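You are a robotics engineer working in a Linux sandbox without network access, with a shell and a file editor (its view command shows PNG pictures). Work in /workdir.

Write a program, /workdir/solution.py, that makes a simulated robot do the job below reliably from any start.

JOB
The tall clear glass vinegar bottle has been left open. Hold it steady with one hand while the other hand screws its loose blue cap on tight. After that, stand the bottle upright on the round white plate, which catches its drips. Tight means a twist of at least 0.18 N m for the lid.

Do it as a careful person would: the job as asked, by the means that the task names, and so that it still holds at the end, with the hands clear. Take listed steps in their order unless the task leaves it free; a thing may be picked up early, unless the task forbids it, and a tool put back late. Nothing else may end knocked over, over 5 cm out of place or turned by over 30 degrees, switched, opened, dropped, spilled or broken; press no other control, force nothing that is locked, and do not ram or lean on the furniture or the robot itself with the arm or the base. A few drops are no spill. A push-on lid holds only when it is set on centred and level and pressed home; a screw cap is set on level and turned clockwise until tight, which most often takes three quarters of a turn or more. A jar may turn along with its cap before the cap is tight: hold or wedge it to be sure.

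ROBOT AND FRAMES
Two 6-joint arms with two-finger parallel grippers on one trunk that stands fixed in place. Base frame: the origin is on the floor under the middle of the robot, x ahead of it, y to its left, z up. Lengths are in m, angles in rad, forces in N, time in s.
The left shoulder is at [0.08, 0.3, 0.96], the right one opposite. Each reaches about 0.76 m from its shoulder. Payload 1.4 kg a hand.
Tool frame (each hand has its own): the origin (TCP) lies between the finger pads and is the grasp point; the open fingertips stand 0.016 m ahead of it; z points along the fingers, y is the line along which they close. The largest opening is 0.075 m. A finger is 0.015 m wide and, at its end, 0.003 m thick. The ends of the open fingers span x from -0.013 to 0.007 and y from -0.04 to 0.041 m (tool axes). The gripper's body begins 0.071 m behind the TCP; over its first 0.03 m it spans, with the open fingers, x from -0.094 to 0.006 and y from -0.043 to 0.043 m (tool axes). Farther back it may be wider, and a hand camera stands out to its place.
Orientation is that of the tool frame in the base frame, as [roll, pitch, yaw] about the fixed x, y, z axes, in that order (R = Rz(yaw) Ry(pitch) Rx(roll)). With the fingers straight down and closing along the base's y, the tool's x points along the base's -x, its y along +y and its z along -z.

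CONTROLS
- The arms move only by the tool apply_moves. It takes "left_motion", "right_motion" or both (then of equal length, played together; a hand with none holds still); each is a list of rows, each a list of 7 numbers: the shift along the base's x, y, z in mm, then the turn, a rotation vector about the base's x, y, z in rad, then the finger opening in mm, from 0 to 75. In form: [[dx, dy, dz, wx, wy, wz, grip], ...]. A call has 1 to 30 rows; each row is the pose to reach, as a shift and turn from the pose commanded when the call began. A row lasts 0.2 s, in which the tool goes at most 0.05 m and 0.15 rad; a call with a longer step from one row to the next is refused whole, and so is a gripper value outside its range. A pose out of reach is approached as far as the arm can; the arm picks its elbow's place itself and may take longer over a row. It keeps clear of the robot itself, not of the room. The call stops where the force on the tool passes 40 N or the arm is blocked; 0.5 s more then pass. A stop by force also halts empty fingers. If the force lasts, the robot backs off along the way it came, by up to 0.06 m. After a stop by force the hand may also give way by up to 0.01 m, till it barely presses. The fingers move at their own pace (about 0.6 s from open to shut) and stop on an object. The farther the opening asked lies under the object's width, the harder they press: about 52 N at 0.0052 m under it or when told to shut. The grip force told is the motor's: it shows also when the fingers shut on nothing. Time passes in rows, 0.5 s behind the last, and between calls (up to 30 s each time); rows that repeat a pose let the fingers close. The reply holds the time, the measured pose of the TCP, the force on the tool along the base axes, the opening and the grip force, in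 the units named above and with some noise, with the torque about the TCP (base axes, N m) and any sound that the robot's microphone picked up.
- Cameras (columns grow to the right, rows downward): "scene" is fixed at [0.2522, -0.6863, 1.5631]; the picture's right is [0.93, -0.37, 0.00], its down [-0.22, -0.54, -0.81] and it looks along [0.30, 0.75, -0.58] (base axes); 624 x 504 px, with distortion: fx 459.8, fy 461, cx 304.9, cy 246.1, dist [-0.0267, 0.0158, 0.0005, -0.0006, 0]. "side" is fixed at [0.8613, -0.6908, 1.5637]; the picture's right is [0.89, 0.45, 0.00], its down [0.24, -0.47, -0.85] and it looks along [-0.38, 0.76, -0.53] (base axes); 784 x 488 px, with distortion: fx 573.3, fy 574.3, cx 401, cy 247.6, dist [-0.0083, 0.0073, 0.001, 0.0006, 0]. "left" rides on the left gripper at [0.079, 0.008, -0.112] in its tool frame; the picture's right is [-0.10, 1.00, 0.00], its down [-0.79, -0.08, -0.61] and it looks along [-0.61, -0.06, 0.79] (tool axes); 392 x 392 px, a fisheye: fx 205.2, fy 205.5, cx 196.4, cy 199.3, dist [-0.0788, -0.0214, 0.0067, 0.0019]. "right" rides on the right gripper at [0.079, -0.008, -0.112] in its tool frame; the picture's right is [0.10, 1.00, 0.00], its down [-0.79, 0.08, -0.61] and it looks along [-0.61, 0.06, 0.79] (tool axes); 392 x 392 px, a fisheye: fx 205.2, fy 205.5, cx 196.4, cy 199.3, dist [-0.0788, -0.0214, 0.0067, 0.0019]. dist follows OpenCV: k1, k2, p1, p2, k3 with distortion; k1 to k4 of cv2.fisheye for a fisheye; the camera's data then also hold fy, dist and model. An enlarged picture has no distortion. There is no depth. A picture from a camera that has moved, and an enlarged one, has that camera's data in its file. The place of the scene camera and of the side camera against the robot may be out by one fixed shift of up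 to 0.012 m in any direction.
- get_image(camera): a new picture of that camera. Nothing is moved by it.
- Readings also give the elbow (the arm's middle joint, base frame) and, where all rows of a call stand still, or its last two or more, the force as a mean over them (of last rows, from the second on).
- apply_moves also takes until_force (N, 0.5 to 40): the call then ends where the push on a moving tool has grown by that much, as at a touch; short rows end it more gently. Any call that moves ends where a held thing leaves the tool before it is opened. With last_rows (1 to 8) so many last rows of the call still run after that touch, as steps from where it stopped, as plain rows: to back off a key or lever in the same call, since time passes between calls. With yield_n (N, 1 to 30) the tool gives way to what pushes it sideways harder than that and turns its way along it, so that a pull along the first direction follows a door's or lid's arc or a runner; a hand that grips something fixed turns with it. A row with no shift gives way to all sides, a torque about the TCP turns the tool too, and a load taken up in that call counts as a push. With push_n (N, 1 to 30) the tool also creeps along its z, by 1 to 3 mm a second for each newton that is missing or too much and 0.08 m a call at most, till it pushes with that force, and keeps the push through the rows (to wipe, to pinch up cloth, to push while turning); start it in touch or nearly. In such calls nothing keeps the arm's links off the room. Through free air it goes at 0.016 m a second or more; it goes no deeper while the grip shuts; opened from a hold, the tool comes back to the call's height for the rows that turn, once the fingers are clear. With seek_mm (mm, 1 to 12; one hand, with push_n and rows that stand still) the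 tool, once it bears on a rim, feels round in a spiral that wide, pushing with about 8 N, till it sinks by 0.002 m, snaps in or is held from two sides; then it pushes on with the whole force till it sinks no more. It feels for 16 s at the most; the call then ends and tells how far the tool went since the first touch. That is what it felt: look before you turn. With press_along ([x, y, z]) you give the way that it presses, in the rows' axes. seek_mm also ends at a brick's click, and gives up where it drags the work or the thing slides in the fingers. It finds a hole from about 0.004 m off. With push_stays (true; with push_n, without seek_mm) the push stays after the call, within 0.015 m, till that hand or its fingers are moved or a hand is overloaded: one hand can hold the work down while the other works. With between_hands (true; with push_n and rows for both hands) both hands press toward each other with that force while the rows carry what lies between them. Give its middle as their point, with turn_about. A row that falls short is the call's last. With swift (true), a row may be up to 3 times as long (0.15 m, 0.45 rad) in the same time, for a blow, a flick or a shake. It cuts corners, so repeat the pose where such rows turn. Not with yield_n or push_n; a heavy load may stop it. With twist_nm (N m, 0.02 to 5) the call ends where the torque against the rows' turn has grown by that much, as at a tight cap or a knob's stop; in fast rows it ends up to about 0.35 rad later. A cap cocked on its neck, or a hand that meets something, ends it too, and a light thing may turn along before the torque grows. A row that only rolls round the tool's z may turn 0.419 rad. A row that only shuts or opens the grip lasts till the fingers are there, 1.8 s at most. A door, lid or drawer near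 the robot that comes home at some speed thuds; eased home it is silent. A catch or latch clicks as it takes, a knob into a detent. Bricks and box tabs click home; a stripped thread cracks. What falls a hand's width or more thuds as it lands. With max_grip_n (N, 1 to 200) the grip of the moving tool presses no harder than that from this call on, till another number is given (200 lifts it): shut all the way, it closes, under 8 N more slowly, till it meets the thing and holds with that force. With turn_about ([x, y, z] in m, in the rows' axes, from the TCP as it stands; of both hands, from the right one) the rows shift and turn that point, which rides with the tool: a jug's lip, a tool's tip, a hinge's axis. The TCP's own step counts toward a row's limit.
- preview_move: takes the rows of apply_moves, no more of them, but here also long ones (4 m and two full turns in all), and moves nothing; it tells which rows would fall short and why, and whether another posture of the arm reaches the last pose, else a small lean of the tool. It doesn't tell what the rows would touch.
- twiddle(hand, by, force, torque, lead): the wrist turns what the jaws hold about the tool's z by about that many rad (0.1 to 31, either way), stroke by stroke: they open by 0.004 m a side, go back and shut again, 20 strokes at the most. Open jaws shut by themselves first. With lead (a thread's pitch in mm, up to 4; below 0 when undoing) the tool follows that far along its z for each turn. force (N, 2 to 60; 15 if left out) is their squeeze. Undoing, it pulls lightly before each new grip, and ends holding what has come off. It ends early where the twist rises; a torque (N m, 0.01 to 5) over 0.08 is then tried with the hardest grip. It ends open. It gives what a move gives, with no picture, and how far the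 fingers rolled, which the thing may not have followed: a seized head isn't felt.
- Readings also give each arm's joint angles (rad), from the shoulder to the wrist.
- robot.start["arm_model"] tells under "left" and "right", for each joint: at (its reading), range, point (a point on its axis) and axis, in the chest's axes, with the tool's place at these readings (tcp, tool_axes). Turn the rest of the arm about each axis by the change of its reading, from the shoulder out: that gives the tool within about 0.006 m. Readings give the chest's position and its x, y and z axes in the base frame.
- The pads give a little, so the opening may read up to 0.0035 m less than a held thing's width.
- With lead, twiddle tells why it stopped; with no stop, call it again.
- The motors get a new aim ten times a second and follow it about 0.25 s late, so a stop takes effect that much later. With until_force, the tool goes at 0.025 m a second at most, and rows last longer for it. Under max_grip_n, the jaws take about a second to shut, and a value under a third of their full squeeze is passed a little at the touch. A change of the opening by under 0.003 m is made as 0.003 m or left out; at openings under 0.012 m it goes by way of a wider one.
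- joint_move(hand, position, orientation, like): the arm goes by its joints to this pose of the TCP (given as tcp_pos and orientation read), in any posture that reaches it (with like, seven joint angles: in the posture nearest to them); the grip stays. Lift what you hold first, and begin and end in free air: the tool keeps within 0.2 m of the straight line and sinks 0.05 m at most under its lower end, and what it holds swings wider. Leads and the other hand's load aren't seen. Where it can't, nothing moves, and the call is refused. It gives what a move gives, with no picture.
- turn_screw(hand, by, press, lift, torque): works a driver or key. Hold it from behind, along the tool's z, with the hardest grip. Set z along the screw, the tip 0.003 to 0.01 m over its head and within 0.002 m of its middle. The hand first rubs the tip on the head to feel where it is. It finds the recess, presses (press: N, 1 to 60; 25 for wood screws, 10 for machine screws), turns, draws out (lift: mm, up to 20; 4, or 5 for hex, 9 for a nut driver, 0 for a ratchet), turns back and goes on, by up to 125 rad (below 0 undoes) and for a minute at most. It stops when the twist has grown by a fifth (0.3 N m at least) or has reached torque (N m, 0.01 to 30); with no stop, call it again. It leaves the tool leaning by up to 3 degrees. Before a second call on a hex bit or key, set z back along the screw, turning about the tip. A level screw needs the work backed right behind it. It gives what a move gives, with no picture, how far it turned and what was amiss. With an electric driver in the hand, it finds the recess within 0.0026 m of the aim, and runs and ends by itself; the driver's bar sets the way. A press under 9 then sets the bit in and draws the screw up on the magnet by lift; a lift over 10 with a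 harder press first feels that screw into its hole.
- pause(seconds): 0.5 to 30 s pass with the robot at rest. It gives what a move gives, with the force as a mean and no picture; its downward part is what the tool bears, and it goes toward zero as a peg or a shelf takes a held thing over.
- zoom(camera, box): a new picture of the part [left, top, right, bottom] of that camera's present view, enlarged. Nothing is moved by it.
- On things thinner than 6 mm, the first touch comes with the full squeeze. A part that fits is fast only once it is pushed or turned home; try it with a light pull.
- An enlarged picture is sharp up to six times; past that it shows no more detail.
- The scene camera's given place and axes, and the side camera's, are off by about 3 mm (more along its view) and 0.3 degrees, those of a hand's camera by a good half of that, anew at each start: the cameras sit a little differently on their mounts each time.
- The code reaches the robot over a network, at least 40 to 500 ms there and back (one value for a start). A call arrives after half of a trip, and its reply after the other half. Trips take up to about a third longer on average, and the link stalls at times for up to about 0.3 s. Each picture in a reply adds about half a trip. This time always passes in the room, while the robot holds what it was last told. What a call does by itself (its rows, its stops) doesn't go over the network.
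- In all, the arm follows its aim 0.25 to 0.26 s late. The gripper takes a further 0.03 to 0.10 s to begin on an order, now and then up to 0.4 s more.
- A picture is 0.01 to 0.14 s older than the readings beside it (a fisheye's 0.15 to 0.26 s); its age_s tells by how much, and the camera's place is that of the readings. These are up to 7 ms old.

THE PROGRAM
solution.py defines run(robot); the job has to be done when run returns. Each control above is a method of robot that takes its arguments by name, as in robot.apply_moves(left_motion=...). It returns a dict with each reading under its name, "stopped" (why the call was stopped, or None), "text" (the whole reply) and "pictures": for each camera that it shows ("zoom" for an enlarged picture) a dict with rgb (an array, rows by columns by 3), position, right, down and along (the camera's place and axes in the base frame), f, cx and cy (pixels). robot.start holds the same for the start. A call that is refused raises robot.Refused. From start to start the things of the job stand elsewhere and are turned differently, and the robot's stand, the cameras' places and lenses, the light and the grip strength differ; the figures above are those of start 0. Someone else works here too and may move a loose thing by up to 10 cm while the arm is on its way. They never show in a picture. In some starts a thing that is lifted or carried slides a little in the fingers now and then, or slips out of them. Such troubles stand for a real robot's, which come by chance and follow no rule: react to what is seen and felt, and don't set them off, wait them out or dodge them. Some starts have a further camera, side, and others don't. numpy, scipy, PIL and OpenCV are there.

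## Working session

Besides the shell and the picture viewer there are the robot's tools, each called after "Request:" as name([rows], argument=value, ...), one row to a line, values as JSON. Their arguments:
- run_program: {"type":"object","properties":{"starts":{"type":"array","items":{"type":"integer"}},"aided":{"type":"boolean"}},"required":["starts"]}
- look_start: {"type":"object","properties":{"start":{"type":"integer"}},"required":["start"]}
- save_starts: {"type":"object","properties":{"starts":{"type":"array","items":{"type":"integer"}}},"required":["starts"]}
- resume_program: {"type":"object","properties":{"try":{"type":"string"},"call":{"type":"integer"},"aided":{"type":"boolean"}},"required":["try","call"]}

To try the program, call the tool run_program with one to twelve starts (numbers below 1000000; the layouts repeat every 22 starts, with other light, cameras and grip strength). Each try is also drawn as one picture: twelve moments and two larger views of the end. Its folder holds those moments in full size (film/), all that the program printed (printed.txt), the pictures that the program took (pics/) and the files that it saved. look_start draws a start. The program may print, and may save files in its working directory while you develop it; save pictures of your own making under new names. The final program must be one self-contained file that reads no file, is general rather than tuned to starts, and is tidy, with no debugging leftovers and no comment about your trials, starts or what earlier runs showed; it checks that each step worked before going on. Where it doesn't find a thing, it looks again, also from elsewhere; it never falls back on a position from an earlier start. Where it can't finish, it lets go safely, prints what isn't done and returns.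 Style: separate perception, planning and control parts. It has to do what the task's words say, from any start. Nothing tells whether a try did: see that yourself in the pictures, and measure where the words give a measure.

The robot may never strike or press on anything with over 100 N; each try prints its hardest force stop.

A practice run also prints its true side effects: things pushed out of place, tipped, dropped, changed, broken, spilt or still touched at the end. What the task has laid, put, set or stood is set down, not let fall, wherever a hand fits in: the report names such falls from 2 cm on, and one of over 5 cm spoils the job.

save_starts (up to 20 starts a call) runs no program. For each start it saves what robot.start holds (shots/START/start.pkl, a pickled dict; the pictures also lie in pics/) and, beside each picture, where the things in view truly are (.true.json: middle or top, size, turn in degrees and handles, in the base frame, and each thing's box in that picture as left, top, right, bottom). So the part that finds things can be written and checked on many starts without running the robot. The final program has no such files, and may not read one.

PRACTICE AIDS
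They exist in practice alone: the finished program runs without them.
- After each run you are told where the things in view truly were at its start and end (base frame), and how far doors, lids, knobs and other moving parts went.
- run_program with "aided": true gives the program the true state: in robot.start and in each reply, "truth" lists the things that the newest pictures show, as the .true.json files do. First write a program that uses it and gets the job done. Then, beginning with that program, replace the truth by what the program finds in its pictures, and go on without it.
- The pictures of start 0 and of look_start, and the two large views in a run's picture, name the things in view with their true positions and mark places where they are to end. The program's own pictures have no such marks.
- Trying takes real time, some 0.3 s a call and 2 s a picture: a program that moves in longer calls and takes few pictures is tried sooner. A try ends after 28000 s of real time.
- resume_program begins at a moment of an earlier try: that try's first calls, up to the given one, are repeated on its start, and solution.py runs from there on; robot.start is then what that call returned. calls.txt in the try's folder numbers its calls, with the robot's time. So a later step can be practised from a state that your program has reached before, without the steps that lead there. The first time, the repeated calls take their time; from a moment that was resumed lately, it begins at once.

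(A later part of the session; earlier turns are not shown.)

Request:
run_program(starts=[1,2,3,4,5,8,10,17], aided=true)

```text
start 1: the program ran to its end; ended at 57 s after 59 calls; force stops 0; side effects: vinegar is still touched; picture: runs/016_start1/film.png
truly, at the start (base frame, m): vinegar bottle middle [0.685, -0.051, 1.026], turned 15.0 degrees; side plate middle [0.689, 0.167, 0.92], turned 27.0 degrees; lid middle [0.69, -0.18, 0.919], turned -90.0 degrees
truly, at the end (base frame, m): vinegar bottle middle [0.685, -0.051, 1.027], turned 16.0 degrees; side plate middle [0.689, 0.167, 0.92], turned 27.0 degrees; lid middle [0.639, -0.28, 0.919], turned -91.0 degrees; dish brush middle [0.875, 0.02, 0.93], turned -86.0 degrees; sink plug middle [0.89, -0.2, 0.924], turned -90.0 degrees; right hot plate heat dial middle [1.008, -0.01, 0.953], turned to 210.0 degrees (shut 210.0, open 0.0); sponge middle [1.02, -0.215, 0.926]; dish cloth middle [0.937, 0.255, 0.916], its own corners [[0.882, 0.154, 0.913], [0.886, 0.154, 0.919], [0.888, 0.354, 0.919], [0.884, 0.354, 0.913]], 52% lying open; left hot plate heat dial middle [1.008, 0.22, 0.953], turned to 210.0 degrees (shut 210.0, open 0.0)
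truly, parts that move: right hot plate heat dial turns from 210 (shut) to 0 (open) degrees: 210 at the start, 210 to 210 on the way, 210 at the end; left hot plate heat dial turns from 210 (shut) to 0 (open) degrees: 210 at the start, 210 to 210 on the way, 210 at the end
CRASH ^^^^^^^^^^^^^^^^^^^^^^^^^^^^^^^^^^^^^^^^^^^^^^^^^^^^
  File "solution.py", line 894, in move
    raise Setback(f"the {self.side} hand was stopped: {stopped}")
<run_path>.Setback: the left hand was stopped: stopped in row 3 (left hand): the arm was blocked; the commanded pose is now the measured one

start 2: the program ran to its end; ended at 86 s after 83 calls; force stops 0; side effects: vinegar is still touched; vinegar/cap is still touched; picture: runs/016_start2/film.png
truly, at the start (base frame, m): vinegar bottle middle [0.572, -0.11, 1.026], turned 64.0 degrees; side plate middle [0.631, 0.134, 0.92], turned -40.0 degrees; lid middle [0.64, -0.23, 0.919], turned -90.0 degrees; sink plug middle [0.84, -0.25, 0.924], turned -90.0 degrees
truly, at the end (base frame, m): vinegar bottle middle [0.572, -0.111, 1.027], turned 64.0 degrees; side plate middle [0.631, 0.134, 0.92], turned -40.0 degrees; lid middle [0.572, -0.112, 1.158], turned -25.0 degrees; dish brush middle [0.825, -0.03, 0.93], turned -86.0 degrees; sink plug middle [0.84, -0.25, 0.924], turned -90.0 degrees; right hot plate heat dial middle [0.958, -0.06, 0.953], turned to 210.0 degrees (shut 210.0, open 0.0); sponge middle [0.97, -0.265, 0.926]
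truly, parts that move: right hot plate heat dial turns from 210 (shut) to 0 (open) degrees: 210 at the start, 210 to 210 on the way, 210 at the end
CRASH ", line 1341, in run
    Job(robot).do()
    ~~~~~~~~~~~~~^^
  File "solution.py", line 1334, in do
    self.set_cap_on()
    ~~~~~~~~~~~~~~~^^
  File "solution.py", line 1255, in set_cap_on
    raise Setback("the cap does not go over the neck")
<run_path>.Setback: the cap does not go over the neck

start 3: the program ran to its end; ended at 254 s after 184 calls; force stops 0; side effects: none; picture: runs/016_start3/film.png
truly, at the start (base frame, m): vinegar bottle middle [0.598, -0.043, 1.026], turned -158.0 degrees; side plate middle [0.658, 0.151, 0.92], turned 168.0 degrees; lid middle [0.64, -0.18, 0.919], turned -90.0 degrees
truly, at the end (base frame, m): vinegar bottle middle [0.655, 0.148, 1.033], turned -157.0 degrees; side plate middle [0.658, 0.151, 0.92], turned 168.0 degrees; lid middle [0.655, 0.148, 1.144], turned 63.0 degrees
truly, parts that move: right hot plate heat dial turns from 210 (shut) to 0 (open) degrees: 210 at the start, 210 to 210 on the way, 210 at the end; left hot plate heat dial turns from 210 (shut) to 0 (open) degrees: 210 at the start, 210 to 210 on the way, 210 at the end

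start 4: the program ran to its end; ended at 97 s after 93 calls; force stops 0; side effects: vinegar is still touched; vinegar/cap is still touched; vinegar/cap does not stay where it was left; picture: runs/016_start4/film.png
truly, at the start (base frame, m): vinegar bottle middle [0.613, -0.085, 1.026], turned 76.0 degrees; side plate middle [0.631, 0.21, 0.92], turned 40.0 degrees; lid middle [0.64, -0.23, 0.919], turned -90.0 degrees; sink plug middle [0.84, -0.25, 0.924], turned -90.0 degrees
truly, at the end (base frame, m): vinegar bottle middle [0.614, -0.086, 1.027], turned 77.0 degrees; side plate middle [0.631, 0.21, 0.92], turned 40.0 degrees; lid middle [0.612, -0.088, 1.163], turned -25.0 degrees; dish brush middle [0.825, -0.03, 0.93], turned -86.0 degrees; sink plug middle [0.84, -0.25, 0.924], turned -90.0 degrees; right hot plate heat dial middle [0.958, -0.06, 0.953], turned to 210.0 degrees (shut 210.0, open 0.0); sponge middle [0.97, -0.265, 0.926]; dish cloth middle [0.887, 0.205, 0.916], its own corners [[0.832, 0.104, 0.913], [0.836, 0.104, 0.919], [0.838, 0.304, 0.919], [0.834, 0.304, 0.913]], 52% lying open; left hot plate heat dial middle [0.958, 0.17, 0.953], turned to 210.0 degrees (shut 210.0, open 0.0)
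truly, parts that move: right hot plate heat dial turns from 210 (shut) to 0 (open) degrees: 210 at the start, 210 to 210 on the way, 210 at the end; left hot plate heat dial turns from 210 (shut) to 0 (open) degrees: 210 at the start, 210 to 210 on the way, 210 at the end
CRASH ", line 1341, in run
    Job(robot).do()
    ~~~~~~~~~~~~~^^
  File "solution.py", line 1334, in do
    self.set_cap_on()
    ~~~~~~~~~~~~~~~^^
  File "solution.py", line 1255, in set_cap_on
    raise Setback("the cap does not go over the neck")
<run_path>.Setback: the cap does not go over the neck

start 5: the program ran to its end; ended at 213 s after 169 calls; force stops 0; side effects: none; picture: runs/016_start5/film.png
truly, at the start (base frame, m): vinegar bottle middle [0.655, -0.065, 1.026], turned -96.0 degrees; side plate middle [0.637, 0.167, 0.92], turned -167.0 degrees; lid middle [0.64, -0.18, 0.919], turned -90.0 degrees
truly, at the end (base frame, m): vinegar bottle middle [0.637, 0.163, 1.033], turned -97.0 degrees; side plate middle [0.637, 0.167, 0.92], turned -167.0 degrees; lid middle [0.637, 0.163, 1.144], turned 64.0 degrees
truly, parts that move: right hot plate heat dial turns from 210 (shut) to 0 (open) degrees: 210 at the start, 210 to 210 on the way, 210 at the end; left hot plate heat dial turns from 210 (shut) to 0 (open) degrees: 210 at the start, 210 to 210 on the way, 210 at the end

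start 8: the program ran to its end; ended at 255 s after 194 calls; force stops 0; side effects: none; picture: runs/016_start8/film.png
truly, at the start (base frame, m): vinegar bottle middle [0.621, -0.055, 1.026], turned 164.0 degrees; side plate middle [0.619, 0.154, 0.92], turned -23.0 degrees; lid middle [0.64, -0.13, 0.919], turned -90.0 degrees; pan cupboard door middle [0.565, 0.129, 0.51], turned to 0.0 degrees (shut 0.0, open 108.0)
truly, at the end (base frame, m): vinegar bottle middle [0.618, 0.147, 1.033], turned 158.0 degrees; side plate middle [0.619, 0.154, 0.92], turned -23.0 degrees; lid middle [0.618, 0.147, 1.144], turned 64.0 degrees
truly, parts that move: pan cupboard door turns from 0 (shut) to 108 (open) degrees: 0 at the start, 0 to 0 on the way, 0 at the end; right hot plate heat dial turns from 210 (shut) to 0 (open) degrees: 210 at the start, 210 to 210 on the way, 210 at the end; left hot plate heat dial turns from 210 (shut) to 0 (open) degrees: 210 at the start, 210 to 210 on the way, 210 at the end

start 10: the program ran to its end; ended at 270 s after 163 calls; force stops 0; side effects: none; picture: runs/016_start10/film.png
truly, at the start (base frame, m): vinegar bottle middle [0.544, 0.077, 1.026], turned 63.0 degrees; side plate middle [0.575, 0.285, 0.92], turned -127.0 degrees; lid middle [0.59, -0.13, 0.919], turned -90.0 degrees; sink plug middle [0.79, -0.15, 0.924], turned -90.0 degrees; pan cupboard door middle [0.515, 0.129, 0.51], turned to 0.0 degrees (shut 0.0, open 108.0); dish cloth middle [0.837, 0.305, 0.916], its own corners [[0.782, 0.204, 0.913], [0.786, 0.204, 0.919], [0.788, 0.404, 0.919], [0.784, 0.404, 0.913]], 52% lying open
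truly, at the end (base frame, m): vinegar bottle middle [0.574, 0.327, 1.034], turned -2.0 degrees; side plate middle [0.574, 0.287, 0.92], turned -129.0 degrees; lid middle [0.572, 0.318, 1.145], turned 0.0 degrees
truly, parts that move: pan cupboard door turns from 0 (shut) to 108 (open) degrees: 0 at the start, 0 to 0 on the way, 0 at the end; right hot plate heat dial turns from 210 (shut) to 0 (open) degrees: 210 at the start, 210 to 210 on the way, 210 at the end; left hot plate heat dial turns from 210 (shut) to 0 (open) degrees: 210 at the start, 210 to 210 on the way, 210 at the end

start 17: the program ran to its end; ended at 219 s after 175 calls; force stops 0; side effects: none; picture: runs/016_start17/film.png
truly, at the start (base frame, m): vinegar bottle middle [0.734, 0.002, 1.026], turned -153.0 degrees; side plate middle [0.626, 0.25, 0.92], turned 55.0 degrees; lid middle [0.64, -0.18, 0.919], turned -90.0 degrees
truly, at the end (base frame, m): vinegar bottle middle [0.625, 0.248, 1.033], turned -149.0 degrees; side plate middle [0.626, 0.25, 0.92], turned 55.0 degrees; lid middle [0.625, 0.248, 1.144], turned 75.0 degrees
truly, parts that move: right hot plate heat dial turns from 210 (shut) to 0 (open) degrees: 210 at the start, 210 to 210 on the way, 210 at the end; left hot plate heat dial turns from 210 (shut) to 0 (open) degrees: 210 at the start, 210 to 210 on the way, 210 at the end; soap dispenser pump slides from 0 (shut) to 13 (open) mm: -0 at the start, -0 to -0 on the way, -0 at the end
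```

```bash
cd /workdir; sed -n '/steep/,$p' runs/016_start1/log.txt | cut -c1-220 | head -40; echo; sed -n '/expected in hand/,$p' runs/016_start2/log.txt | grep -v learn | cut -c1-200 | head -60
```

```text
[31 22s] steep [-3.8 -1.1 19.1] 16.0 46.0 [ 0.6307 -0.28    0.9119]
[35 30s] pinch 0.0307 17.1 [ 0.2 -1.1  3.7]
[38 34s] laid [-2.1  0.3 -1. ]
[42 37s] find right cap [ 0.6291 -0.284   0.9105] lean [-2.1 -0.3] q 0.91 off [-1.6 -4.  -3.5] err [-9.9 -4.   0.5]
[42 37s]    learn misfit [-2.  -4.1 -3.5] [-2.1 -0.3] offsets [ 0.   1.1  0.2  1.8  0.3 -1.3] foot [ 0.6299 -0.2811  0.9131]
[43 37s] find scene bottle [ 0.6953 -0.0333  0.8974] lean [ 0.4 -0.2] q 0.64 off [  0.7  16.1 -13. ] err [ 10.3  17.7 -12.6]
[47 42s] find left bottle [ 0.6934 -0.073   0.9565] lean [-7.   3.1] q 0.63 off [  6.5 -25.3  46. ] err [  8.4 -22.   46.5]
[47 42s]    learn misfit [ -7.6 -19.1  45. ] [-7.   3.1] offsets [0.2 0.2 0.2 6.4 2.7 0.4] foot [ 0.6849 -0.0493  0.9096]
[49 44s] find left bottle [ 0.6814 -0.0492  0.9129] lean [-0.9 -1.1] q 0.77 off [-3.4  0.1  3.3] err [-3.6  1.8  2.9]
[49 44s]    learn misfit [-5.3 -2.2  3.3] [-0.9 -1.1] offsets [ 0.3  0.4  0.2  6.3  2.9 -0.3] foot [ 0.6829 -0.0495  0.9107]
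[51 46s] find left bottle [ 0.6768 -0.0473  0.9148] lean [ 0.5 -1.5] q 0.77 off [-6.   2.2  4.2] err [-8.2  3.7  4.8]
[51 46s]    learn misfit [-5.  -0.8  4.1] [ 0.5 -1.5] offsets [ 0.5  0.6  0.3  5.5  2.5 -0.7] foot [ 0.6805 -0.05    0.9128]
[53 50s] bottle grip (-50, 84) [113.3  -0.7   8.2]
[54 50s] bottle in hand [ 0.2 -2.3 -5.2] [-0.5 -0.9] 0.82 foot [ 0.677  -0.0486  0.9153] true [0.91, 1.143] 0 [ 0.685 -0.051  0.91 ]
[55 52s] clasp 0.0636 57.8
[56 52s] bottle in hand [ 0.  -1.7 -4.8] [-0.5 -0.8] 0.81 foot [ 0.6774 -0.049   0.9151] true [0.91, 1.143] 0 [ 0.685 -0.051  0.91 ]
[56 52s] work spot [ 0.647  -0.11    0.9151] -50 [ 0.6774 -0.049   0.9151]
[57 54s] carry [ -4.1   1.2 -11.5] [ 0.4  1.2 -0.3] 4.0 [-9.8, 4.7, -6.1]
[58 55s] carry [ 2.8 -1.6  9. ] [-0.4 -1.4 -0.2] 2.6 [-16.0, 7.7, -6.2]
[59 57s] STOPPED stopped in row 3 (left hand): the arm was blocked; the commanded pose is now the measured one
[59 57s] Traceback (most recent call last):
  File "solution.py", line 1403, in run
    try: f(Spy(robot))
         ~^^^^^^^^^^^^
  File "solution.py", line 1341, in run
    Job(robot).do()
    ~~~~~~~~~~~~~^^
  File "solution.py", line 1332, in do
    self.hold_bottle_ready()
    ~~~~~~~~~~~~~~~~~~~~~~^^
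  File "solution.py", line 1198, in hold_bottle_ready
    self.carry_bottle(bottle + CARRY_HEIGHT * UP, self.bottle_grip[0], speed=0.03)
    ~~~~~~~~~~~~~~~~~^^^^^^^^^^^^^^^^^^^^^^^^^^^^^^^^^^^^^^^^^^^^^^^^^^^^^^^^^^^^^
  File "solution.py", line 1173, in carry_bottle
    left.move(goal, pivot, force=self.weight * UP, speed=speed, turning=0.25, free=False, rest=1)
    ~~~~~~~~~^^^^^^^^^^^^^^^^^^^^^^^^^^^^^^^^^^^^^^^^^^^^^^^^^^^^^^^^^^^^^^^^^^^^^^^^^^^^^^^^^^^^
  File "solution.py", line 894, in move
    raise Setback(f"the {self.side} hand was stopped: {stopped}")
<run_path>.Setback: the left hand was stopped: stopped in row 3 (left hand): the arm was blocked; the commanded pose is now the measured one


[55 57s] expected in hand [12.7 -0.4 -1.8]
[57 59s] in hand [12.5  0.8 -0.8] [1.2 1.3] 0.92 0.0307
[60 64s] ring 0.9
[60 64s] in hand [12.5  0.9 -0.5] [1.3 1.9] 0.98 0.0307
[60 64s]   cap - mouth [-6.6  2.6 16.1] true [-7.  1. 16.] 0 0
[62 66s] ring 0.88
[62 66s] in hand [12.2  0.1 -0.1] [-1.2  0.9] 0.8 0.0307
[62 66s]   cap - mouth [ 2.3  4.2 10.6] true [ 2.  2. 10.] 1 0
[65 69s] ring 0.81
[65 69s] in hand [12.3  0.2  0.1] [-1.   0.7] 0.72 0.0307
[65 69s]   cap - mouth [1.  0.  4.4] true [ 1. -2.  4.] 1 0
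[68 72s] ring 0.82
[68 72s] in hand [12.3  0.2  0. ] [-2.9  0.9] 0.69 0.0307
[68 72s]   cap - mouth [-0.3 -0.1  1. ] true [-1. -2. -0.] 3 0
[72 76s] ring 0.81
[72 76s] in hand [12.1 -0.  -0.1] [-0.6  0.7] 0.71 0.0307
[72 76s]   cap - mouth [-0.7 -0.1  3.3] true [-1. -2.  2.] 0 0
[75 79s] ring 0.81
[75 79s] in hand [12.2  0.   0.2] [-2.5  0.7] 0.68 0.0307
[75 79s]   cap - mouth [ 0.1 -0.2  0.9] true [ 0. -2. -0.] 2 0
[79 82s] ring 0.82
[79 82s] in hand [12.5 -0.1 -0.6] [-0.9  0.5] 0.72 0.0307
[79 82s]   cap - mouth [-0.5 -0.6  4.5] true [ 0. -1.  4.] 1 0
[82 85s] ring 0.82
[82 85s] in hand [11.9 -0.2  0.1] [-2.7  0.6] 0.67 0.0307
[82 85s]   cap - mouth [ 0.1 -0.1  0.9] true [ 0. -1. -0.] 2 0
[83 86s] Traceback (most recent call last):
  File "solution.py", line 1403, in run
    try: f(Spy(robot))
         ~^^^^^^^^^^^^
  File "solution.py", line 1341, in run
    Job(robot).do()
    ~~~~~~~~~~~~~^^
  File "solution.py", line 1334, in do
    self.set_cap_on()
    ~~~~~~~~~~~~~~~^^
  File "solution.py", line 1255, in set_cap_on
    raise Setback("the cap does not go over the neck")
<run_path>.Setback: the cap does not go over the neck
```

```bash
cd /workdir; sed -n '/expected in hand/,$p' runs/016_start4/log.txt | grep -v learn | cut -c1-200 | head -50; grep -h -A1 TIGHT runs/016_*/log.txt | cut -c1-600
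```

```text
[62 62s] expected in hand [11.1 -1.  -2.3]
[64 64s] in hand [12.8  2.1 -3.1] [-0.5 -0. ] 0.86 0.0303
[67 69s] ring 0.97
[67 69s] in hand [12.9  1.6 -2.8] [-0.8 -0.1] 0.94 0.0303
[67 69s]   cap - mouth [-1.7 -1.9 21.8] true [ 0. -2. 22.] 0 0
[69 72s] ring 0.81
[69 72s] in hand [13.   0.5 -2.6] [ 0.  -0.7] 0.87 0.0303
[69 72s]   cap - mouth [-1.   3.2 14. ] true [ 0.  2. 14.] 1 0
[72 75s] ring 0.87
[72 75s] in hand [12.7  0.8 -2.8] [-0.3 -0.1] 0.6 0.0303
[72 75s]   cap - mouth [0.8 0.3 3.1] true [ 2. -1.  3.] 1 0
[75 78s] ring 0.86
[75 78s] in hand [13.2  0.7 -2.9] [-1.7  0.1] 0.57 0.0303
[75 78s]   cap - mouth [ 0.4 -0.1  0.5] true [ 1. -2. -0.] 1 0
[79 82s] ring 0.84
[79 82s] in hand [12.9  1.  -2.8] [0.1 0. ] 0.6 0.0303
[79 82s]   cap - mouth [ 0.8 -0.5  3.2] true [ 2. -2.  3.] 1 0
[82 86s] ring 0.85
[82 86s] in hand [12.9  1.5 -1.9] [-1.4  0.2] 0.57 0.0303
[82 86s]   cap - mouth [-0.7 -0.4  0.4] true [ 0. -1. -0.] 1 0
[86 89s] ring 0.85
[86 89s] in hand [12.9  0.8 -2.9] [-0.3  0.1] 0.6 0.0303
[86 89s]   cap - mouth [ 1.2 -0.4  3.3] true [ 2. -1.  3.] 1 0
[89 92s] ring 0.83
[89 92s] in hand [12.8  0.6 -3. ] [-0.3 -0.5] 0.62 0.0303
[89 92s]   cap - mouth [ 0.3 -0.1  5. ] true [ 1. -1.  5.] 1 0
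[92 96s] ring 0.85
[92 96s] in hand [12.9  0.6 -3. ] [-1.9  0.3] 0.58 0.0303
[92 96s]   cap - mouth [-1.5 -0.2  0.3] true [-1. -2. -0.] 1 0
[93 97s] Traceback (most recent call last):
  File "solution.py", line 1403, in run
    try: f(Spy(robot))
         ~^^^^^^^^^^^^
  File "solution.py", line 1341, in run
    Job(robot).do()
    ~~~~~~~~~~~~~^^
  File "solution.py", line 1334, in do
    self.set_cap_on()
    ~~~~~~~~~~~~~~~^^
  File "solution.py", line 1255, in set_cap_on
    raise Setback("the cap does not go over the neck")
<run_path>.Setback: the cap does not go over the neck

[131 218s] TIGHT [(-0.09, 0.0), (0.09, -0.03, 8, 62.9), (0.21, -0.11, 16, 55.4), (0.21, -0.06, 19, 52.2), (0.35, -0.23, 27, 44.7), (0.41, -0.3, 30, 41.7), (0.46, -0.31, 33, 39.0), (0.43, -0.3, 36, 36.1), (0.53, -0.44, 39, 33.5)]
[132 218s] {'name': 'lid', 'centre': [0.545, 0.077, 1.138], 'size': [0.032, 0.032, 0.018], 'yaw': 63.0, 'tilt': 0, 'foot_top_z': [1.128, 1.147]} {'name': 'vinegar bottle', 'centre': [0.545, 0.077, 1.027], 'size': [0.066, 0.066, 0.233], 'yaw': 62.0, 'tilt': 0, 'foot_top_z': [0.91, 1.143]}
--
[155 189s] TIGHT [(-0.05, -0.02), (0.18, -0.05, 8, 62.8), (0.29, -0.12, 16, 55.3), (0.29, -0.12, 19, 52.5), (0.31, -0.2, 22, 49.8), (0.39, -0.23, 25, 47.0), (0.43, -0.29, 28, 43.7), (0.44, -0.35, 31, 41.0), (0.53, -0.36, 34, 38.1), (0.54, -0.36, 37, 35.1), (0.59, -0.39, 40, 31.8)]
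[156 189s] {'name': 'lid', 'centre': [0.579, -0.011, 1.138], 'size': [0.032, 0.032, 0.018], 'yaw': 64.0, 'tilt': 0, 'foot_top_z': [1.128, 1.147]} {'name': 'vinegar bottle', 'centre': [0.579, -0.011, 1.027], 'size': [0.066, 0.066, 0.233], 'yaw': -160.0, 'tilt': 0, 'foot_top_z': [0.91, 1.143]}
--
[156 214s] TIGHT [(0.09, 0.02), (0.06, -0.01, 8, 63.0), (0.19, -0.13, 16, 55.5), (0.23, -0.09, 19, 52.2), (0.2, -0.13, 22, 49.5), (0.22, -0.21, 25, 46.8), (0.35, -0.14, 28, 43.7), (0.37, -0.19, 31, 40.9), (0.39, -0.21, 34, 37.7), (0.43, -0.27, 37, 35.0), (0.44, -0.33, 40, 31.9), (0.62, -0.46, 43, 29.8)]
[157 214s] {'name': 'lid', 'centre': [0.6, -0.043, 1.138], 'size': [0.032, 0.032, 0.018], 'yaw': 62.0, 'tilt': 0, 'foot_top_z': [1.128, 1.147]} {'name': 'vinegar bottle', 'centre': [0.6, -0.043, 1.027], 'size': [0.066, 0.066, 0.233], 'yaw': -157.0, 'tilt': 0, 'foot_top_z': [0.91, 1.143]}
--
[146 180s] TIGHT [(-0.04, -0.03), (0.18, -0.1, 8, 62.7), (0.17, -0.06, 11, 59.9), (0.28, -0.14, 19, 52.4), (0.33, -0.14, 22, 49.3), (0.37, -0.22, 25, 46.3), (0.37, -0.21, 28, 43.5), (0.42, -0.31, 31, 40.5), (0.46, -0.34, 34, 37.7), (0.48, -0.28, 37, 34.8), (0.57, -0.4, 40, 32.2)]
[147 180s] {'name': 'lid', 'centre': [0.587, -0.062, 1.138], 'size': [0.032, 0.032, 0.018], 'yaw': 63.0, 'tilt': 0, 'foot_top_z': [1.128, 1.147]} {'name': 'vinegar bottle', 'centre': [0.587, -0.062, 1.027], 'size': [0.066, 0.066, 0.233], 'yaw': -97.0, 'tilt': 0, 'foot_top_z': [0.91, 1.143]}
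--
[170 219s] TIGHT [(-0.01, -0.09), (0.52, -0.34, 8, 63.7), (0.5, -0.31, 11, 60.9), (0.5, -0.4, 14, 57.8), (0.51, -0.39, 17, 54.5), (0.52, -0.4, 20, 52.0), (0.57, -0.39, 23, 48.9)]
[171 219s] {'name': 'lid', 'centre': [0.569, -0.067, 1.138], 'size': [0.032, 0.032, 0.018], 'yaw': 62.0, 'tilt': 1, 'foot_top_z': [1.128, 1.148]} {'name': 'vinegar bottle', 'centre': [0.571, -0.066, 1.027], 'size': [0.066, 0.066, 0.233], 'yaw': 157.0, 'tilt': 1, 'foot_top_z': [0.909, 1.145]}
```

```bash
cd /workdir; for d in runs/015* runs/016*; do echo $d; grep -h "regrip" $d/log.txt | sed 's/.*cap \(\[[^]]*\] \[[^]]*\] [0-9.]*\).*/\1/' | tr '\n' ';'; echo; grep -h "cap - mouth" $d/log.txt | sed 's/.*mouth//' | tail -n +3 | tr '\n' ';'; echo; done | cut -c1-700
```

```text
runs/015_start0
[0.4 1.1 6.8] [0.8 0.2] 0.64;[0.6 1.7 7.1] [ 0.2 -0.8] 0.68;[0.6 1.4 6.5] [ 0.4 -0.9] 0.68;[0.5 1.2 5.8] [0.5 0.2] 0.65;[0.4 1.5 5.3] [ 1.5 -0.3] 0.59;[0.5 1.5 5. ] [ 0.8 -0.3] 0.61;
 [0.2 0.  3.2] true [ 0. -1.  3.] 0 0; [  0.3   0.6 -11.1] true [  0.  -1. -11.] 0 0;
runs/016_start1


runs/016_start10
[0.4 1.6 6.9] [-0.2 -0.4] 0.68;[0.3 1.5 6.1] [ 0.3 -0.4] 0.66;[0.3 1.4 5.6] [-0.2  0.3] 0.66;[0.3 1.5 5.1] [ 0.  -0.4] 0.64;[0.4 1.2 4.8] [-0.5  0.5] 0.64;
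 [0.3 0.7 4.5] true [ 0. -1.  4.] 1 0; [  0.4   1.2 -11. ] true [  0.   0. -11.] 0 0;
runs/016_start17
[0.2 1.1 6.5] [ 0.6 -0.7] 0.62;[-0.1  0.4  5.6] [ 1.1 -0.3] 0.68;[0.1 0.5 5.3] [ 0.4 -0.3] 0.64;[0.3 0.8 5. ] [ 0.1 -0.2] 0.65;[0.3 1.1 4.7] [ 0.3 -1.6] 0.63;[0.3 1.1 4.3] [ 0.6 -0.7] 0.62;
 [ 1.2 -1.5  4.7] true [ 1. -2.  4.] 0 0; [ 0.  -1.9  4.7] true [ 0. -3.  4.] 0 0; [-0.4 -1.6  8.1] true [-1. -2.  7.] 1 0; [-0.2 -0.  -1.5] true [-1. -1. -2.] 0 0; [-0.2 -0.1 -7.9] true [-1. -1. -8.] 1 0;
runs/016_start2

 [1.  0.  4.4] true [ 1. -2.  4.] 1 0; [-0.3 -0.1  1. ] true [-1. -2. -0.] 3 0; [-0.7 -0.1  3.3] true [-1. -2.  2.] 0 0; [ 0.1 -0.2  0.9] true [ 0. -2. -0.] 2 0; [-0.5 -0.6  4.5] true [ 0. -1.  4.] 1 0; [ 0.1 -0.1  0.9] true [ 0. -1. -0.] 2 0;
runs/016_start3
[0.3 1.2 6.5] [ 0.6 -0.1] 0.64;[0.4 1.7 6.9] [ 0.5 -0.6] 0.64;[0.3 1.1 5.9] [ 0.9 -0.4] 0.65;[0.3 1.2 5.6] [0.8 0.3] 0.61;[0.3 1.4 5.2] [ 1.1 -0.8] 0.61;[0.4 1.2 4.8] [ 0.5 -0.1] 0.63;
 [0.7 0.9 4. ] true [1. 0. 3.] 3 0; [0.9 0.1 4.2] true [ 1. -1.  3.] 3 0; [-0.7 -0.5  1. ] true [ 0. -1. -0.] 3 0; [ 0.  -1.   6.1] true [ 0. -2.  5.] 3 0; [ 2.6 -0.7  1.1] true [ 3. -1. -0.] 3 0; [ 0.1 -0.3 12.7] true [ 0. -1. 11.] 3 0; [-0.7 -0.   0.9] true [ 0. -1. -0.] 2 0; [-0.4  0.7  3.8] true [0. 0. 2.] 3 0; [  0.3   0.9 -11.1] true [  0.   0. -12.] 0 0;
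runs/016_start4

 [0.8 0.3 3.1] true [ 2. -1.  3.] 1 0; [ 0.4 -0.1  0.5] true [ 1. -2. -0.] 1 0; [ 0.8 -0.5  3.2] true [ 2. -2.  3.] 1 0; [-0.7 -0.4  0.4] true [ 0. -1. -0.] 1 0; [ 1.2 -0.4  3.3] true [ 2. -1.  3.] 1 0; [ 0.3 -0.1  5. ] true [ 1. -1.  5.] 1 0; [-1.5 -0.2  0.3] true [-1. -2. -0.] 1 0;
runs/016_start5
[0.2 1.4 6.7] [ 0.9 -0.1] 0.63;[0.3 1.2 6.1] [ 0.3 -0.6] 0.67;[0.4 1.3 5.7] [ 0.2 -0.2] 0.65;[0.3 1.5 5.2] [ 1.  -0.9] 0.59;[0.4 1.6 5. ] [ 0.7 -0.3] 0.62;
 [ 1.4 -0.8  2.5] true [ 1. -2.  2.] 1 0; [ 0.9 -0.9  4.7] true [ 1. -2.  4.] 1 0; [ 0.3 -0.7  4.6] true [ 0. -2.  4.] 0 0; [ 0.3  3.9 -5.5] true [-1.  0. -9.] 1 0;
runs/016_start8
[0.3 1.4 6.6] [ 0.5 -0.7] 0.63;[0.2 1.2 5.9] [ 0.6 -0.5] 0.63;[0.  0.4 4.8] [0.7 1.1] 0.62;[0.4 1.4 5.1] [ 0. -1.] 0.64;[0.4 1.3 4.8] [-0.2 -0.1] 0.64;[0.3 1.1 4.9] [-0.2  0.6] 0.64;
 [-0.2 -0.3  3.7] true [-1. -3.  3.] 0 1; [-0.6 -0.6  0.5] true [-1. -3. -0.] 2 1; [-0.2 -0.6  5.5] true [-1. -3.  5.] 0 1; [ 0.5 -0.3  0.6] true [ 0. -2. -1.] 3 0; [0.7 0.8 7.5] true [ 1. -1.  7.] 1 0; [0.1 0.7 4.6] true [ 0. -1.  4.] 1 0; [  0.3   1.2 -11.1] true [ -1.   0. -12.] 1 0;
```

```bash
cd /workdir; python3 dev/show.py 480 3 016_start2:65,68,72 016_start4:72,75 015_start0:85 && echo ok
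```

```text
ok
```

View /workdir/dev/m.png

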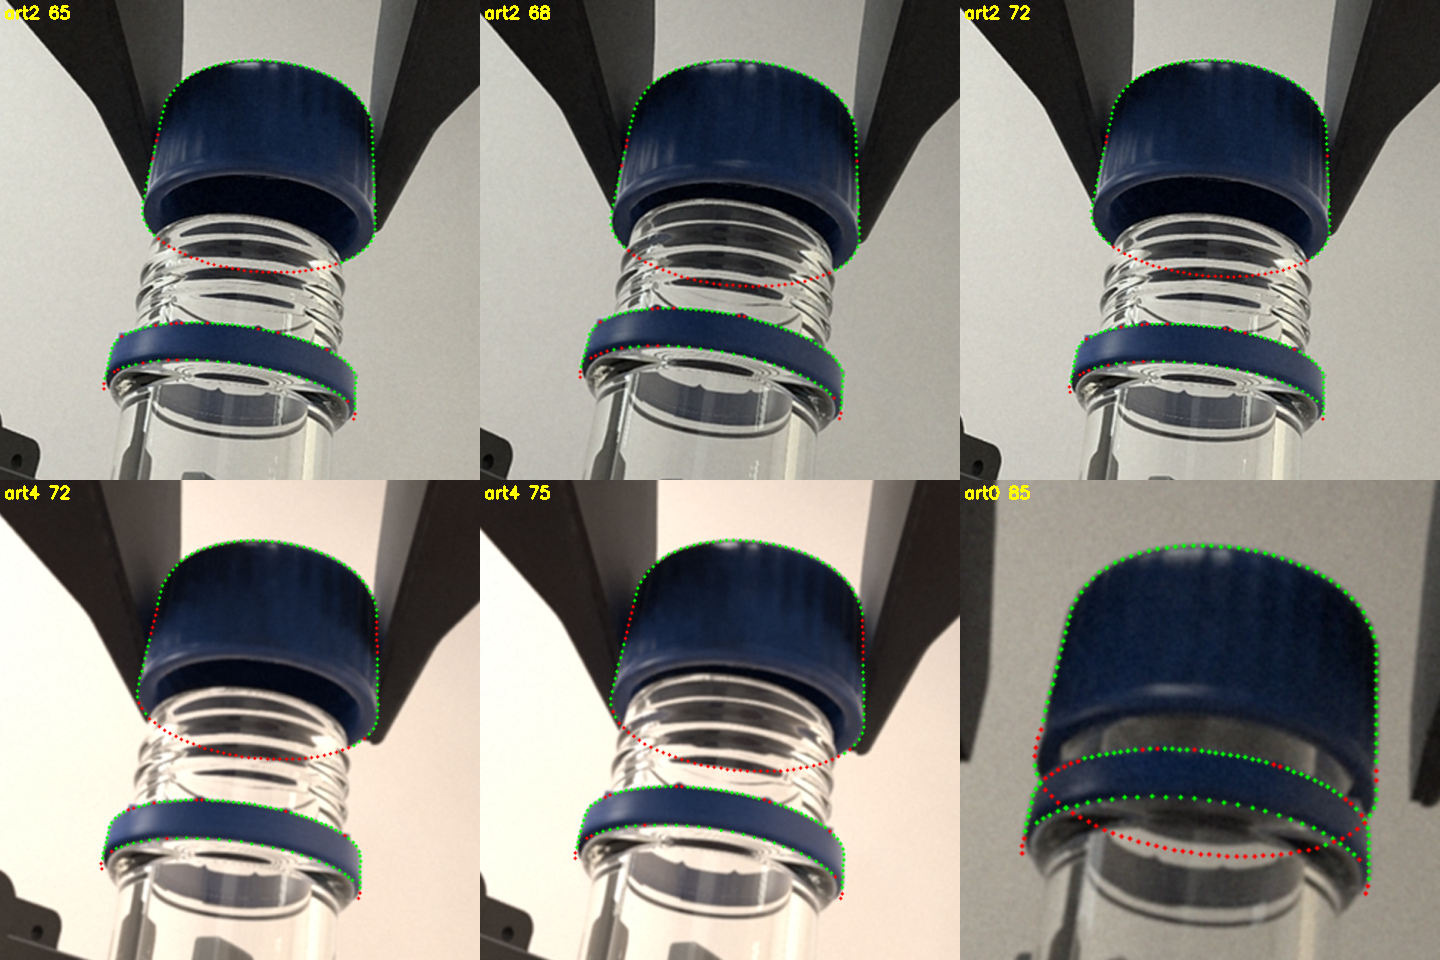

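```bash
cd /workdir; ls runs/016_start1; sed -n '52,62p' runs/016_start1/calls.txt | cut -c1-500; grep -h -E "carry|work spot|down|bottle grip" runs/016_start{3,5,8,10,17}/log.txt | cut -c1-160
```

```text
calls.txt
film
film.png
log.pkl
log.txt
pics
printed.txt
solution.py
52 47.3 s apply_moves
53 49.5 s apply_moves
54 49.6 s get_image
55 52.0 s apply_moves
56 52.1 s get_image
57 53.9 s apply_moves
58 55.4 s apply_moves
59 57.1 s apply_moves
[49 57s] bottle grip (-50, 84) [113.7  -1.4   7.2]
[52 60s] work spot [ 0.5949 -0.0505  0.917 ] -50 [ 0.5949 -0.0505  0.917 ]
[172 232s] carry [-1.4 -1.4  3.8] [-0.1 -0.2 -0.2] 4.0 [0.4, 1.2, -7.6]
[173 234s] carry [ 0.5 -0.8  5.4] [-0.3 -0.5 -0.3] 4.0 [-0.7, -0.4, -7.4]
[174 235s] carry [-1.6 -0.1 -1.8] [-0.   0.3 -0.4] 4.7 [0.4, -1.1, -6.5]
[176 239s] carry [-3.7 -0.7 -7.5] [-0.   1.5 -0.3] 4.7 [-10.9, -0.5, -6.9]
[177 240s] carry [-1.2 -0.6 -2.1] [0.  0.2 0.1] 3.8 [-5.6, -0.8, -4.7]
[180 245s] down [ 0.9 -0.4 -2.9]
[46 46s] bottle grip (-50, 84) [113.   -1.3   8.2]
[49 48s] work spot [ 0.595  -0.065   0.9162] -50 [ 0.6636 -0.07    0.9162]
[50 50s] carry [ 0.6 -0.4  5.2] [-0.2 -0.4 -0. ] 4.0 [-6.9, 3.7, -5.0]
[51 51s] carry [-1.4  0.8 -2.8] [ 0.2  0.3 -0.1] 4.6 [-2.0, 2.2, -5.9]
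[53 53s] carry [-1.9  2.3 -2.6] [ 0.4  0.6 -0.1] 4.6 [7.1, -3.5, -3.7]
[56 56s] down [ 1.1 -1.  -0. ]
[158 193s] carry [-3.3  0.7 -0.8] [ 0.1  0.6 -0.2] 4.6 [0.9, -0.1, -7.7]
[159 196s] carry [-3.6  1.  -4.2] [ 0.3  1.  -0.3] 4.6 [6.3, -2.5, -4.4]
[160 197s] carry [-0.7 -0.5  0.6] [-0.2  0.1 -0.3] 4.1 [3.7, -2.0, -3.3]
[162 200s] carry [-0.4 -0.1  0.5] [ 0.1  0.1 -0.5] 4.1 [-7.1, -1.7, -4.9]
[165 204s] down [ 2.4  0.1 -3. ]
[48 52s] bottle grip (-50, 84) [114.2  -3.6   7.4]
[51 55s] work spot [ 0.598  -0.065   0.9144] -50 [ 0.643  -0.0617  0.9144]
[52 57s] carry [2.8 3.  2.6] [ 0.  -0.6  1. ] 4.0 [-6.7, 2.7, -5.0]
[54 59s] carry [2.5 1.1 2.8] [-0.2 -0.7  0.9] 4.0 [6.6, -2.4, -4.2]
[57 63s] down [-1.9 -2.3 -0.3]
[180 232s] carry [2.5 0.5 9.9] [-0.5 -0.9  0.4] 4.0 [-0.5, 0.4, -6.9]
[181 233s] carry [-0.9  2.5 -6.3] [0.4 0.6 0.3] 5.2 [0.8, 0.4, -6.0]
[182 234s] carry [-0.8  1.9 -4.8] [0.2 0.4 0.3] 4.4 [0.8, -1.0, -0.5]
[183 236s] carry [ 0.8 -0.4 -0.8] [-0.2 -0.1  0.2] 3.9 [-0.1, 0.8, -2.4]
[184 238s] carry [2.8 0.8 5. ] [-0.3 -1.   0.5] 3.9 [4.9, -3.2, -4.3]
[185 239s] carry [1.9 1.  2.4] [-0.2 -0.6  0.4] 4.5 [2.1, -0.8, -5.7]
[187 243s] carry [ 0.3  1.5 -3.1] [0.  0.1 0.4] 4.5 [-7.8, 0.0, -4.9]
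[190 247s] down [-0.9 -2.1 -0.7]
[50 70s] bottle grip (-50, 84) [113.8  -1.4   7.8]
[53 74s] work spot [0.5355 0.0783 0.9065] -50 [0.5355 0.0783 0.9065]
[153 248s] carry [-1.1  0.8 -0.1] [ 0.2  0.1 -0. ] 4.0 [-0.1, 0.3, -7.8]
[154 252s] carry [ 0.8 -0.4  1.4] [ 0.1 -0.2 -0.2] 4.0 [-0.7, -0.5, -6.7]
[156 256s] carry [ 0.4 -1.5  0.8] [-0.  -0.3  0. ] 4.0 [-5.1, -2.0, -5.6]
[159 261s] down [-1.2 -3.7  6.7]
[49 48s] bottle grip (-30, 93) [113.8   0.9 -11.3]
[52 50s] work spot [ 0.595  -0.02    0.9174] -50 [ 0.7519 -0.0072  0.9174]
[53 52s] carry [-0.5 -1.   8.8] [-0.2 -0.7 -0.1] 4.0 [-6.5, 2.3, -4.5]
[54 53s] carry [-2.7 -0.8 -5. ] [ 0.3  1.2 -0.1] 5.1 [8.9, -5.4, -4.2]
[55 54s] carry [-1.7 -0.  -2.7] [ 0.3  0.7 -0.2] 4.4 [-2.0, 1.1, -5.0]
[57 58s] carry [-0.2  0.3 -2.9] [ 0.4  0.3 -0.3] 4.4 [4.6, -1.7, -1.8]
[60 62s] down [-0.3  0.5  0.1]
[165 201s] carry [-0.8 -0.5  0.7] [-0.  -0.  -0.2] 4.4 [-0.5, 1.1, -7.2]
[166 204s] carry [-0.2 -2.3 -2. ] [ 0.2  0.7 -0.3] 4.4 [4.9, -2.2, -4.4]
[168 208s] carry [ 0.6 -2.  -2.6] [-0.   0.4 -0.1] 4.4 [-5.1, -0.3, -4.3]
[171 212s] down [ 0.3  0.3 -2.7]
```

```bash
cd /workdir; sed -n '/TIGHT/,$p' runs/016_start10/log.txt | cut -c1-200 | tail -n +3; head -8 runs/016_start10/log.txt | cut -c1-200; for s in 3 5 8 17; do grep -B3 shift runs/016_start$s/log.txt | grep -v "in hand" | cut -c1-170; done
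```

```text
[138 230s] bottle in hand [-0.1  1.2 -8.2] [ 0.6 -0.9] 0.75 foot [0.5369 0.0789 0.9064] true [0.91, 1.143] 0 [0.545 0.076 0.91 ]
[139 230s] find scene bottle NONE
[140 230s] find side bottle NONE
[145 230s] find scene bottle NONE
[150 230s] find side bottle NONE
[151 230s] find right bottle [0.491  0.0164 0.9123] lean [3.2 3.4] q 0.65 off [-149.    -3.6    7.3] err [-54.  -59.6   2.3]
[152 230s] find scene plate [0.5578 0.2788 0.9034] lean [-0.2 -0.1] q 1.00 off [-11.7  -6.4  -1.6] err [-17.2  -6.2  -6.6]
[152 230s] shift [46.  62.5  0. ]
[153 248s] carry [-1.1  0.8 -0.1] [ 0.2  0.1 -0. ] 4.0 [-0.1, 0.3, -7.8]
[154 252s] carry [ 0.8 -0.4  1.4] [ 0.1 -0.2 -0.2] 4.0 [-0.7, -0.5, -6.7]
[155 252s] bottle in hand [-0.   2.2 -8.1] [ 0.6 -0.7] 0.77 foot [0.5661 0.1949 0.9364] true [0.938, 1.172] 1 [0.573 0.191 0.938]
[156 256s] carry [ 0.4 -1.5  0.8] [-0.  -0.3  0. ] 4.0 [-5.1, -2.0, -5.6]
[157 256s] bottle in hand [ 0.6  0.7 -8.9] [ 0.7 -0.5] 0.82 foot [0.6014 0.3421 0.9366] true [0.939, 1.173] 1 [0.611 0.341 0.939]
[159 261s] down [-1.2 -3.7  6.7]
[161 263s] bottle in hand [ 0.7 -4.1 -7. ] [ 1.  -3.6] 0.77 foot [0.6008 0.3384 0.9203] true [0.921, 1.157] 2 [0.609 0.331 0.921]
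[2 0s] find scene plate [0.5585 0.2781 0.9017] lean [-0.2  0.1] q 0.68 off [-81.5 258.1  -8.3] err [-16.5  -6.9  -8.3]
[7 0s] find scene bottle [0.5375 0.0544 0.8758] lean [ 0.9 -1.1] q 0.60 off [-102.5   34.4  -34.2] err [ -6.5 -22.6 -34.2]
[9 0s] find scene cap [ 0.5694 -0.1328  0.909 ] lean [ 0.  -0.2] q 0.98 off [ -70.6 -152.8   -1. ] err [-20.6  -2.8  -1. ]
[11 0s] find side plate [0.5698 0.2865 0.9081] lean [-0.2 -0.6] q 0.78 off [-70.2 266.5  -1.9] err [-5.2  1.5 -1.9]
[16 0s] find side bottle [0.5374 0.0667 0.89  ] lean [-0.5 -0.7] q 0.65 off [-102.6   46.7  -20. ] err [ -6.6 -10.3 -20. ]
[18 0s] find side cap [ 0.5849 -0.1255  0.9108] lean [-0.1  0.1] q 0.99 off [ -55.1 -145.5    0.8] err [-5.1  4.5  0.8]
[24 28s] ready 0.9049295673060344 0.46200000000000013 {'bottle': array([0.5396, 0.0777, 0.9049]), 'plate': array([0.5695, 0.2851, 0.9049]), 'cap': array([ 0.5844, -0.1307,  0.9049])}
[26 28s] find right cap [ 0.5908 -0.1408  0.9052] lean [-0.4  1.4] q 1.00 off [  6.4 -10.1   0.3] err [  0.8 -10.8  -4.8]
[165 224s] find side bottle NONE
[170 224s] find scene bottle [ 0.594  -0.0386  0.9155] lean [0.3 0.6] q 0.52 off [-46.  -58.6   7. ] err [-6.   4.4  5.5]
[171 224s] find scene plate [0.6519 0.1514 0.9067] lean [-0.2  0.6] q 1.00 off [ 0.2 -0.9 -1.8] err [-6.1  0.4 -3.3]
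[171 224s] shift [ 1.5 -6.7  0. ]
[155 189s] find side bottle [ 0.601  -0.0556  0.8966] lean [-0.3  0.4] q 0.59 off [  5.6  10.2 -12.8] err [ 13.    6.4 -13.4]
[156 189s] find scene plate NONE
[157 189s] find side plate [0.6458 0.1691 0.9076] lean [0.5 0.2] q 0.46 off [ 1.5  1.8 -1.9] err [ 8.8  2.1 -2.4]
[157 189s] shift [ 0.4 -4.4  0. ]
[178 229s] find scene bottle [ 0.5609 -0.0571  0.9021] lean [-0.5 -0. ] q 0.70 off [-34.4  10.7  -6.7] err [-12.1   6.9  -7.9]
[179 229s] find scene plate [0.6103 0.1575 0.9067] lean [ 0.2 -0.3] q 0.80 off [-3.7  4.4 -2. ] err [-8.7  3.5 -3.3]
[179 229s] shift [27.3 -8.3  0. ]
[163 198s] find scene bottle [ 0.5791 -0.0134  0.9085] lean [0.5 0. ] q 0.57 off [-15.3   4.9  -2.9] err [ 0.1 -2.4 -1.5]
[164 198s] find scene plate [0.6279 0.2506 0.9108] lean [ 0.4 -0.3] q 0.91 off [-0.3 -0.6 -0.6] err [1.9 0.6 0.8]
[164 198s] shift [13.3 -7.8  0. ]
```

```bash
cd /workdir; python3 dev/show.py 480 3 016_start10:138f,155f,157f,139f,140f,152f && echo ok
```

```text
ok
```

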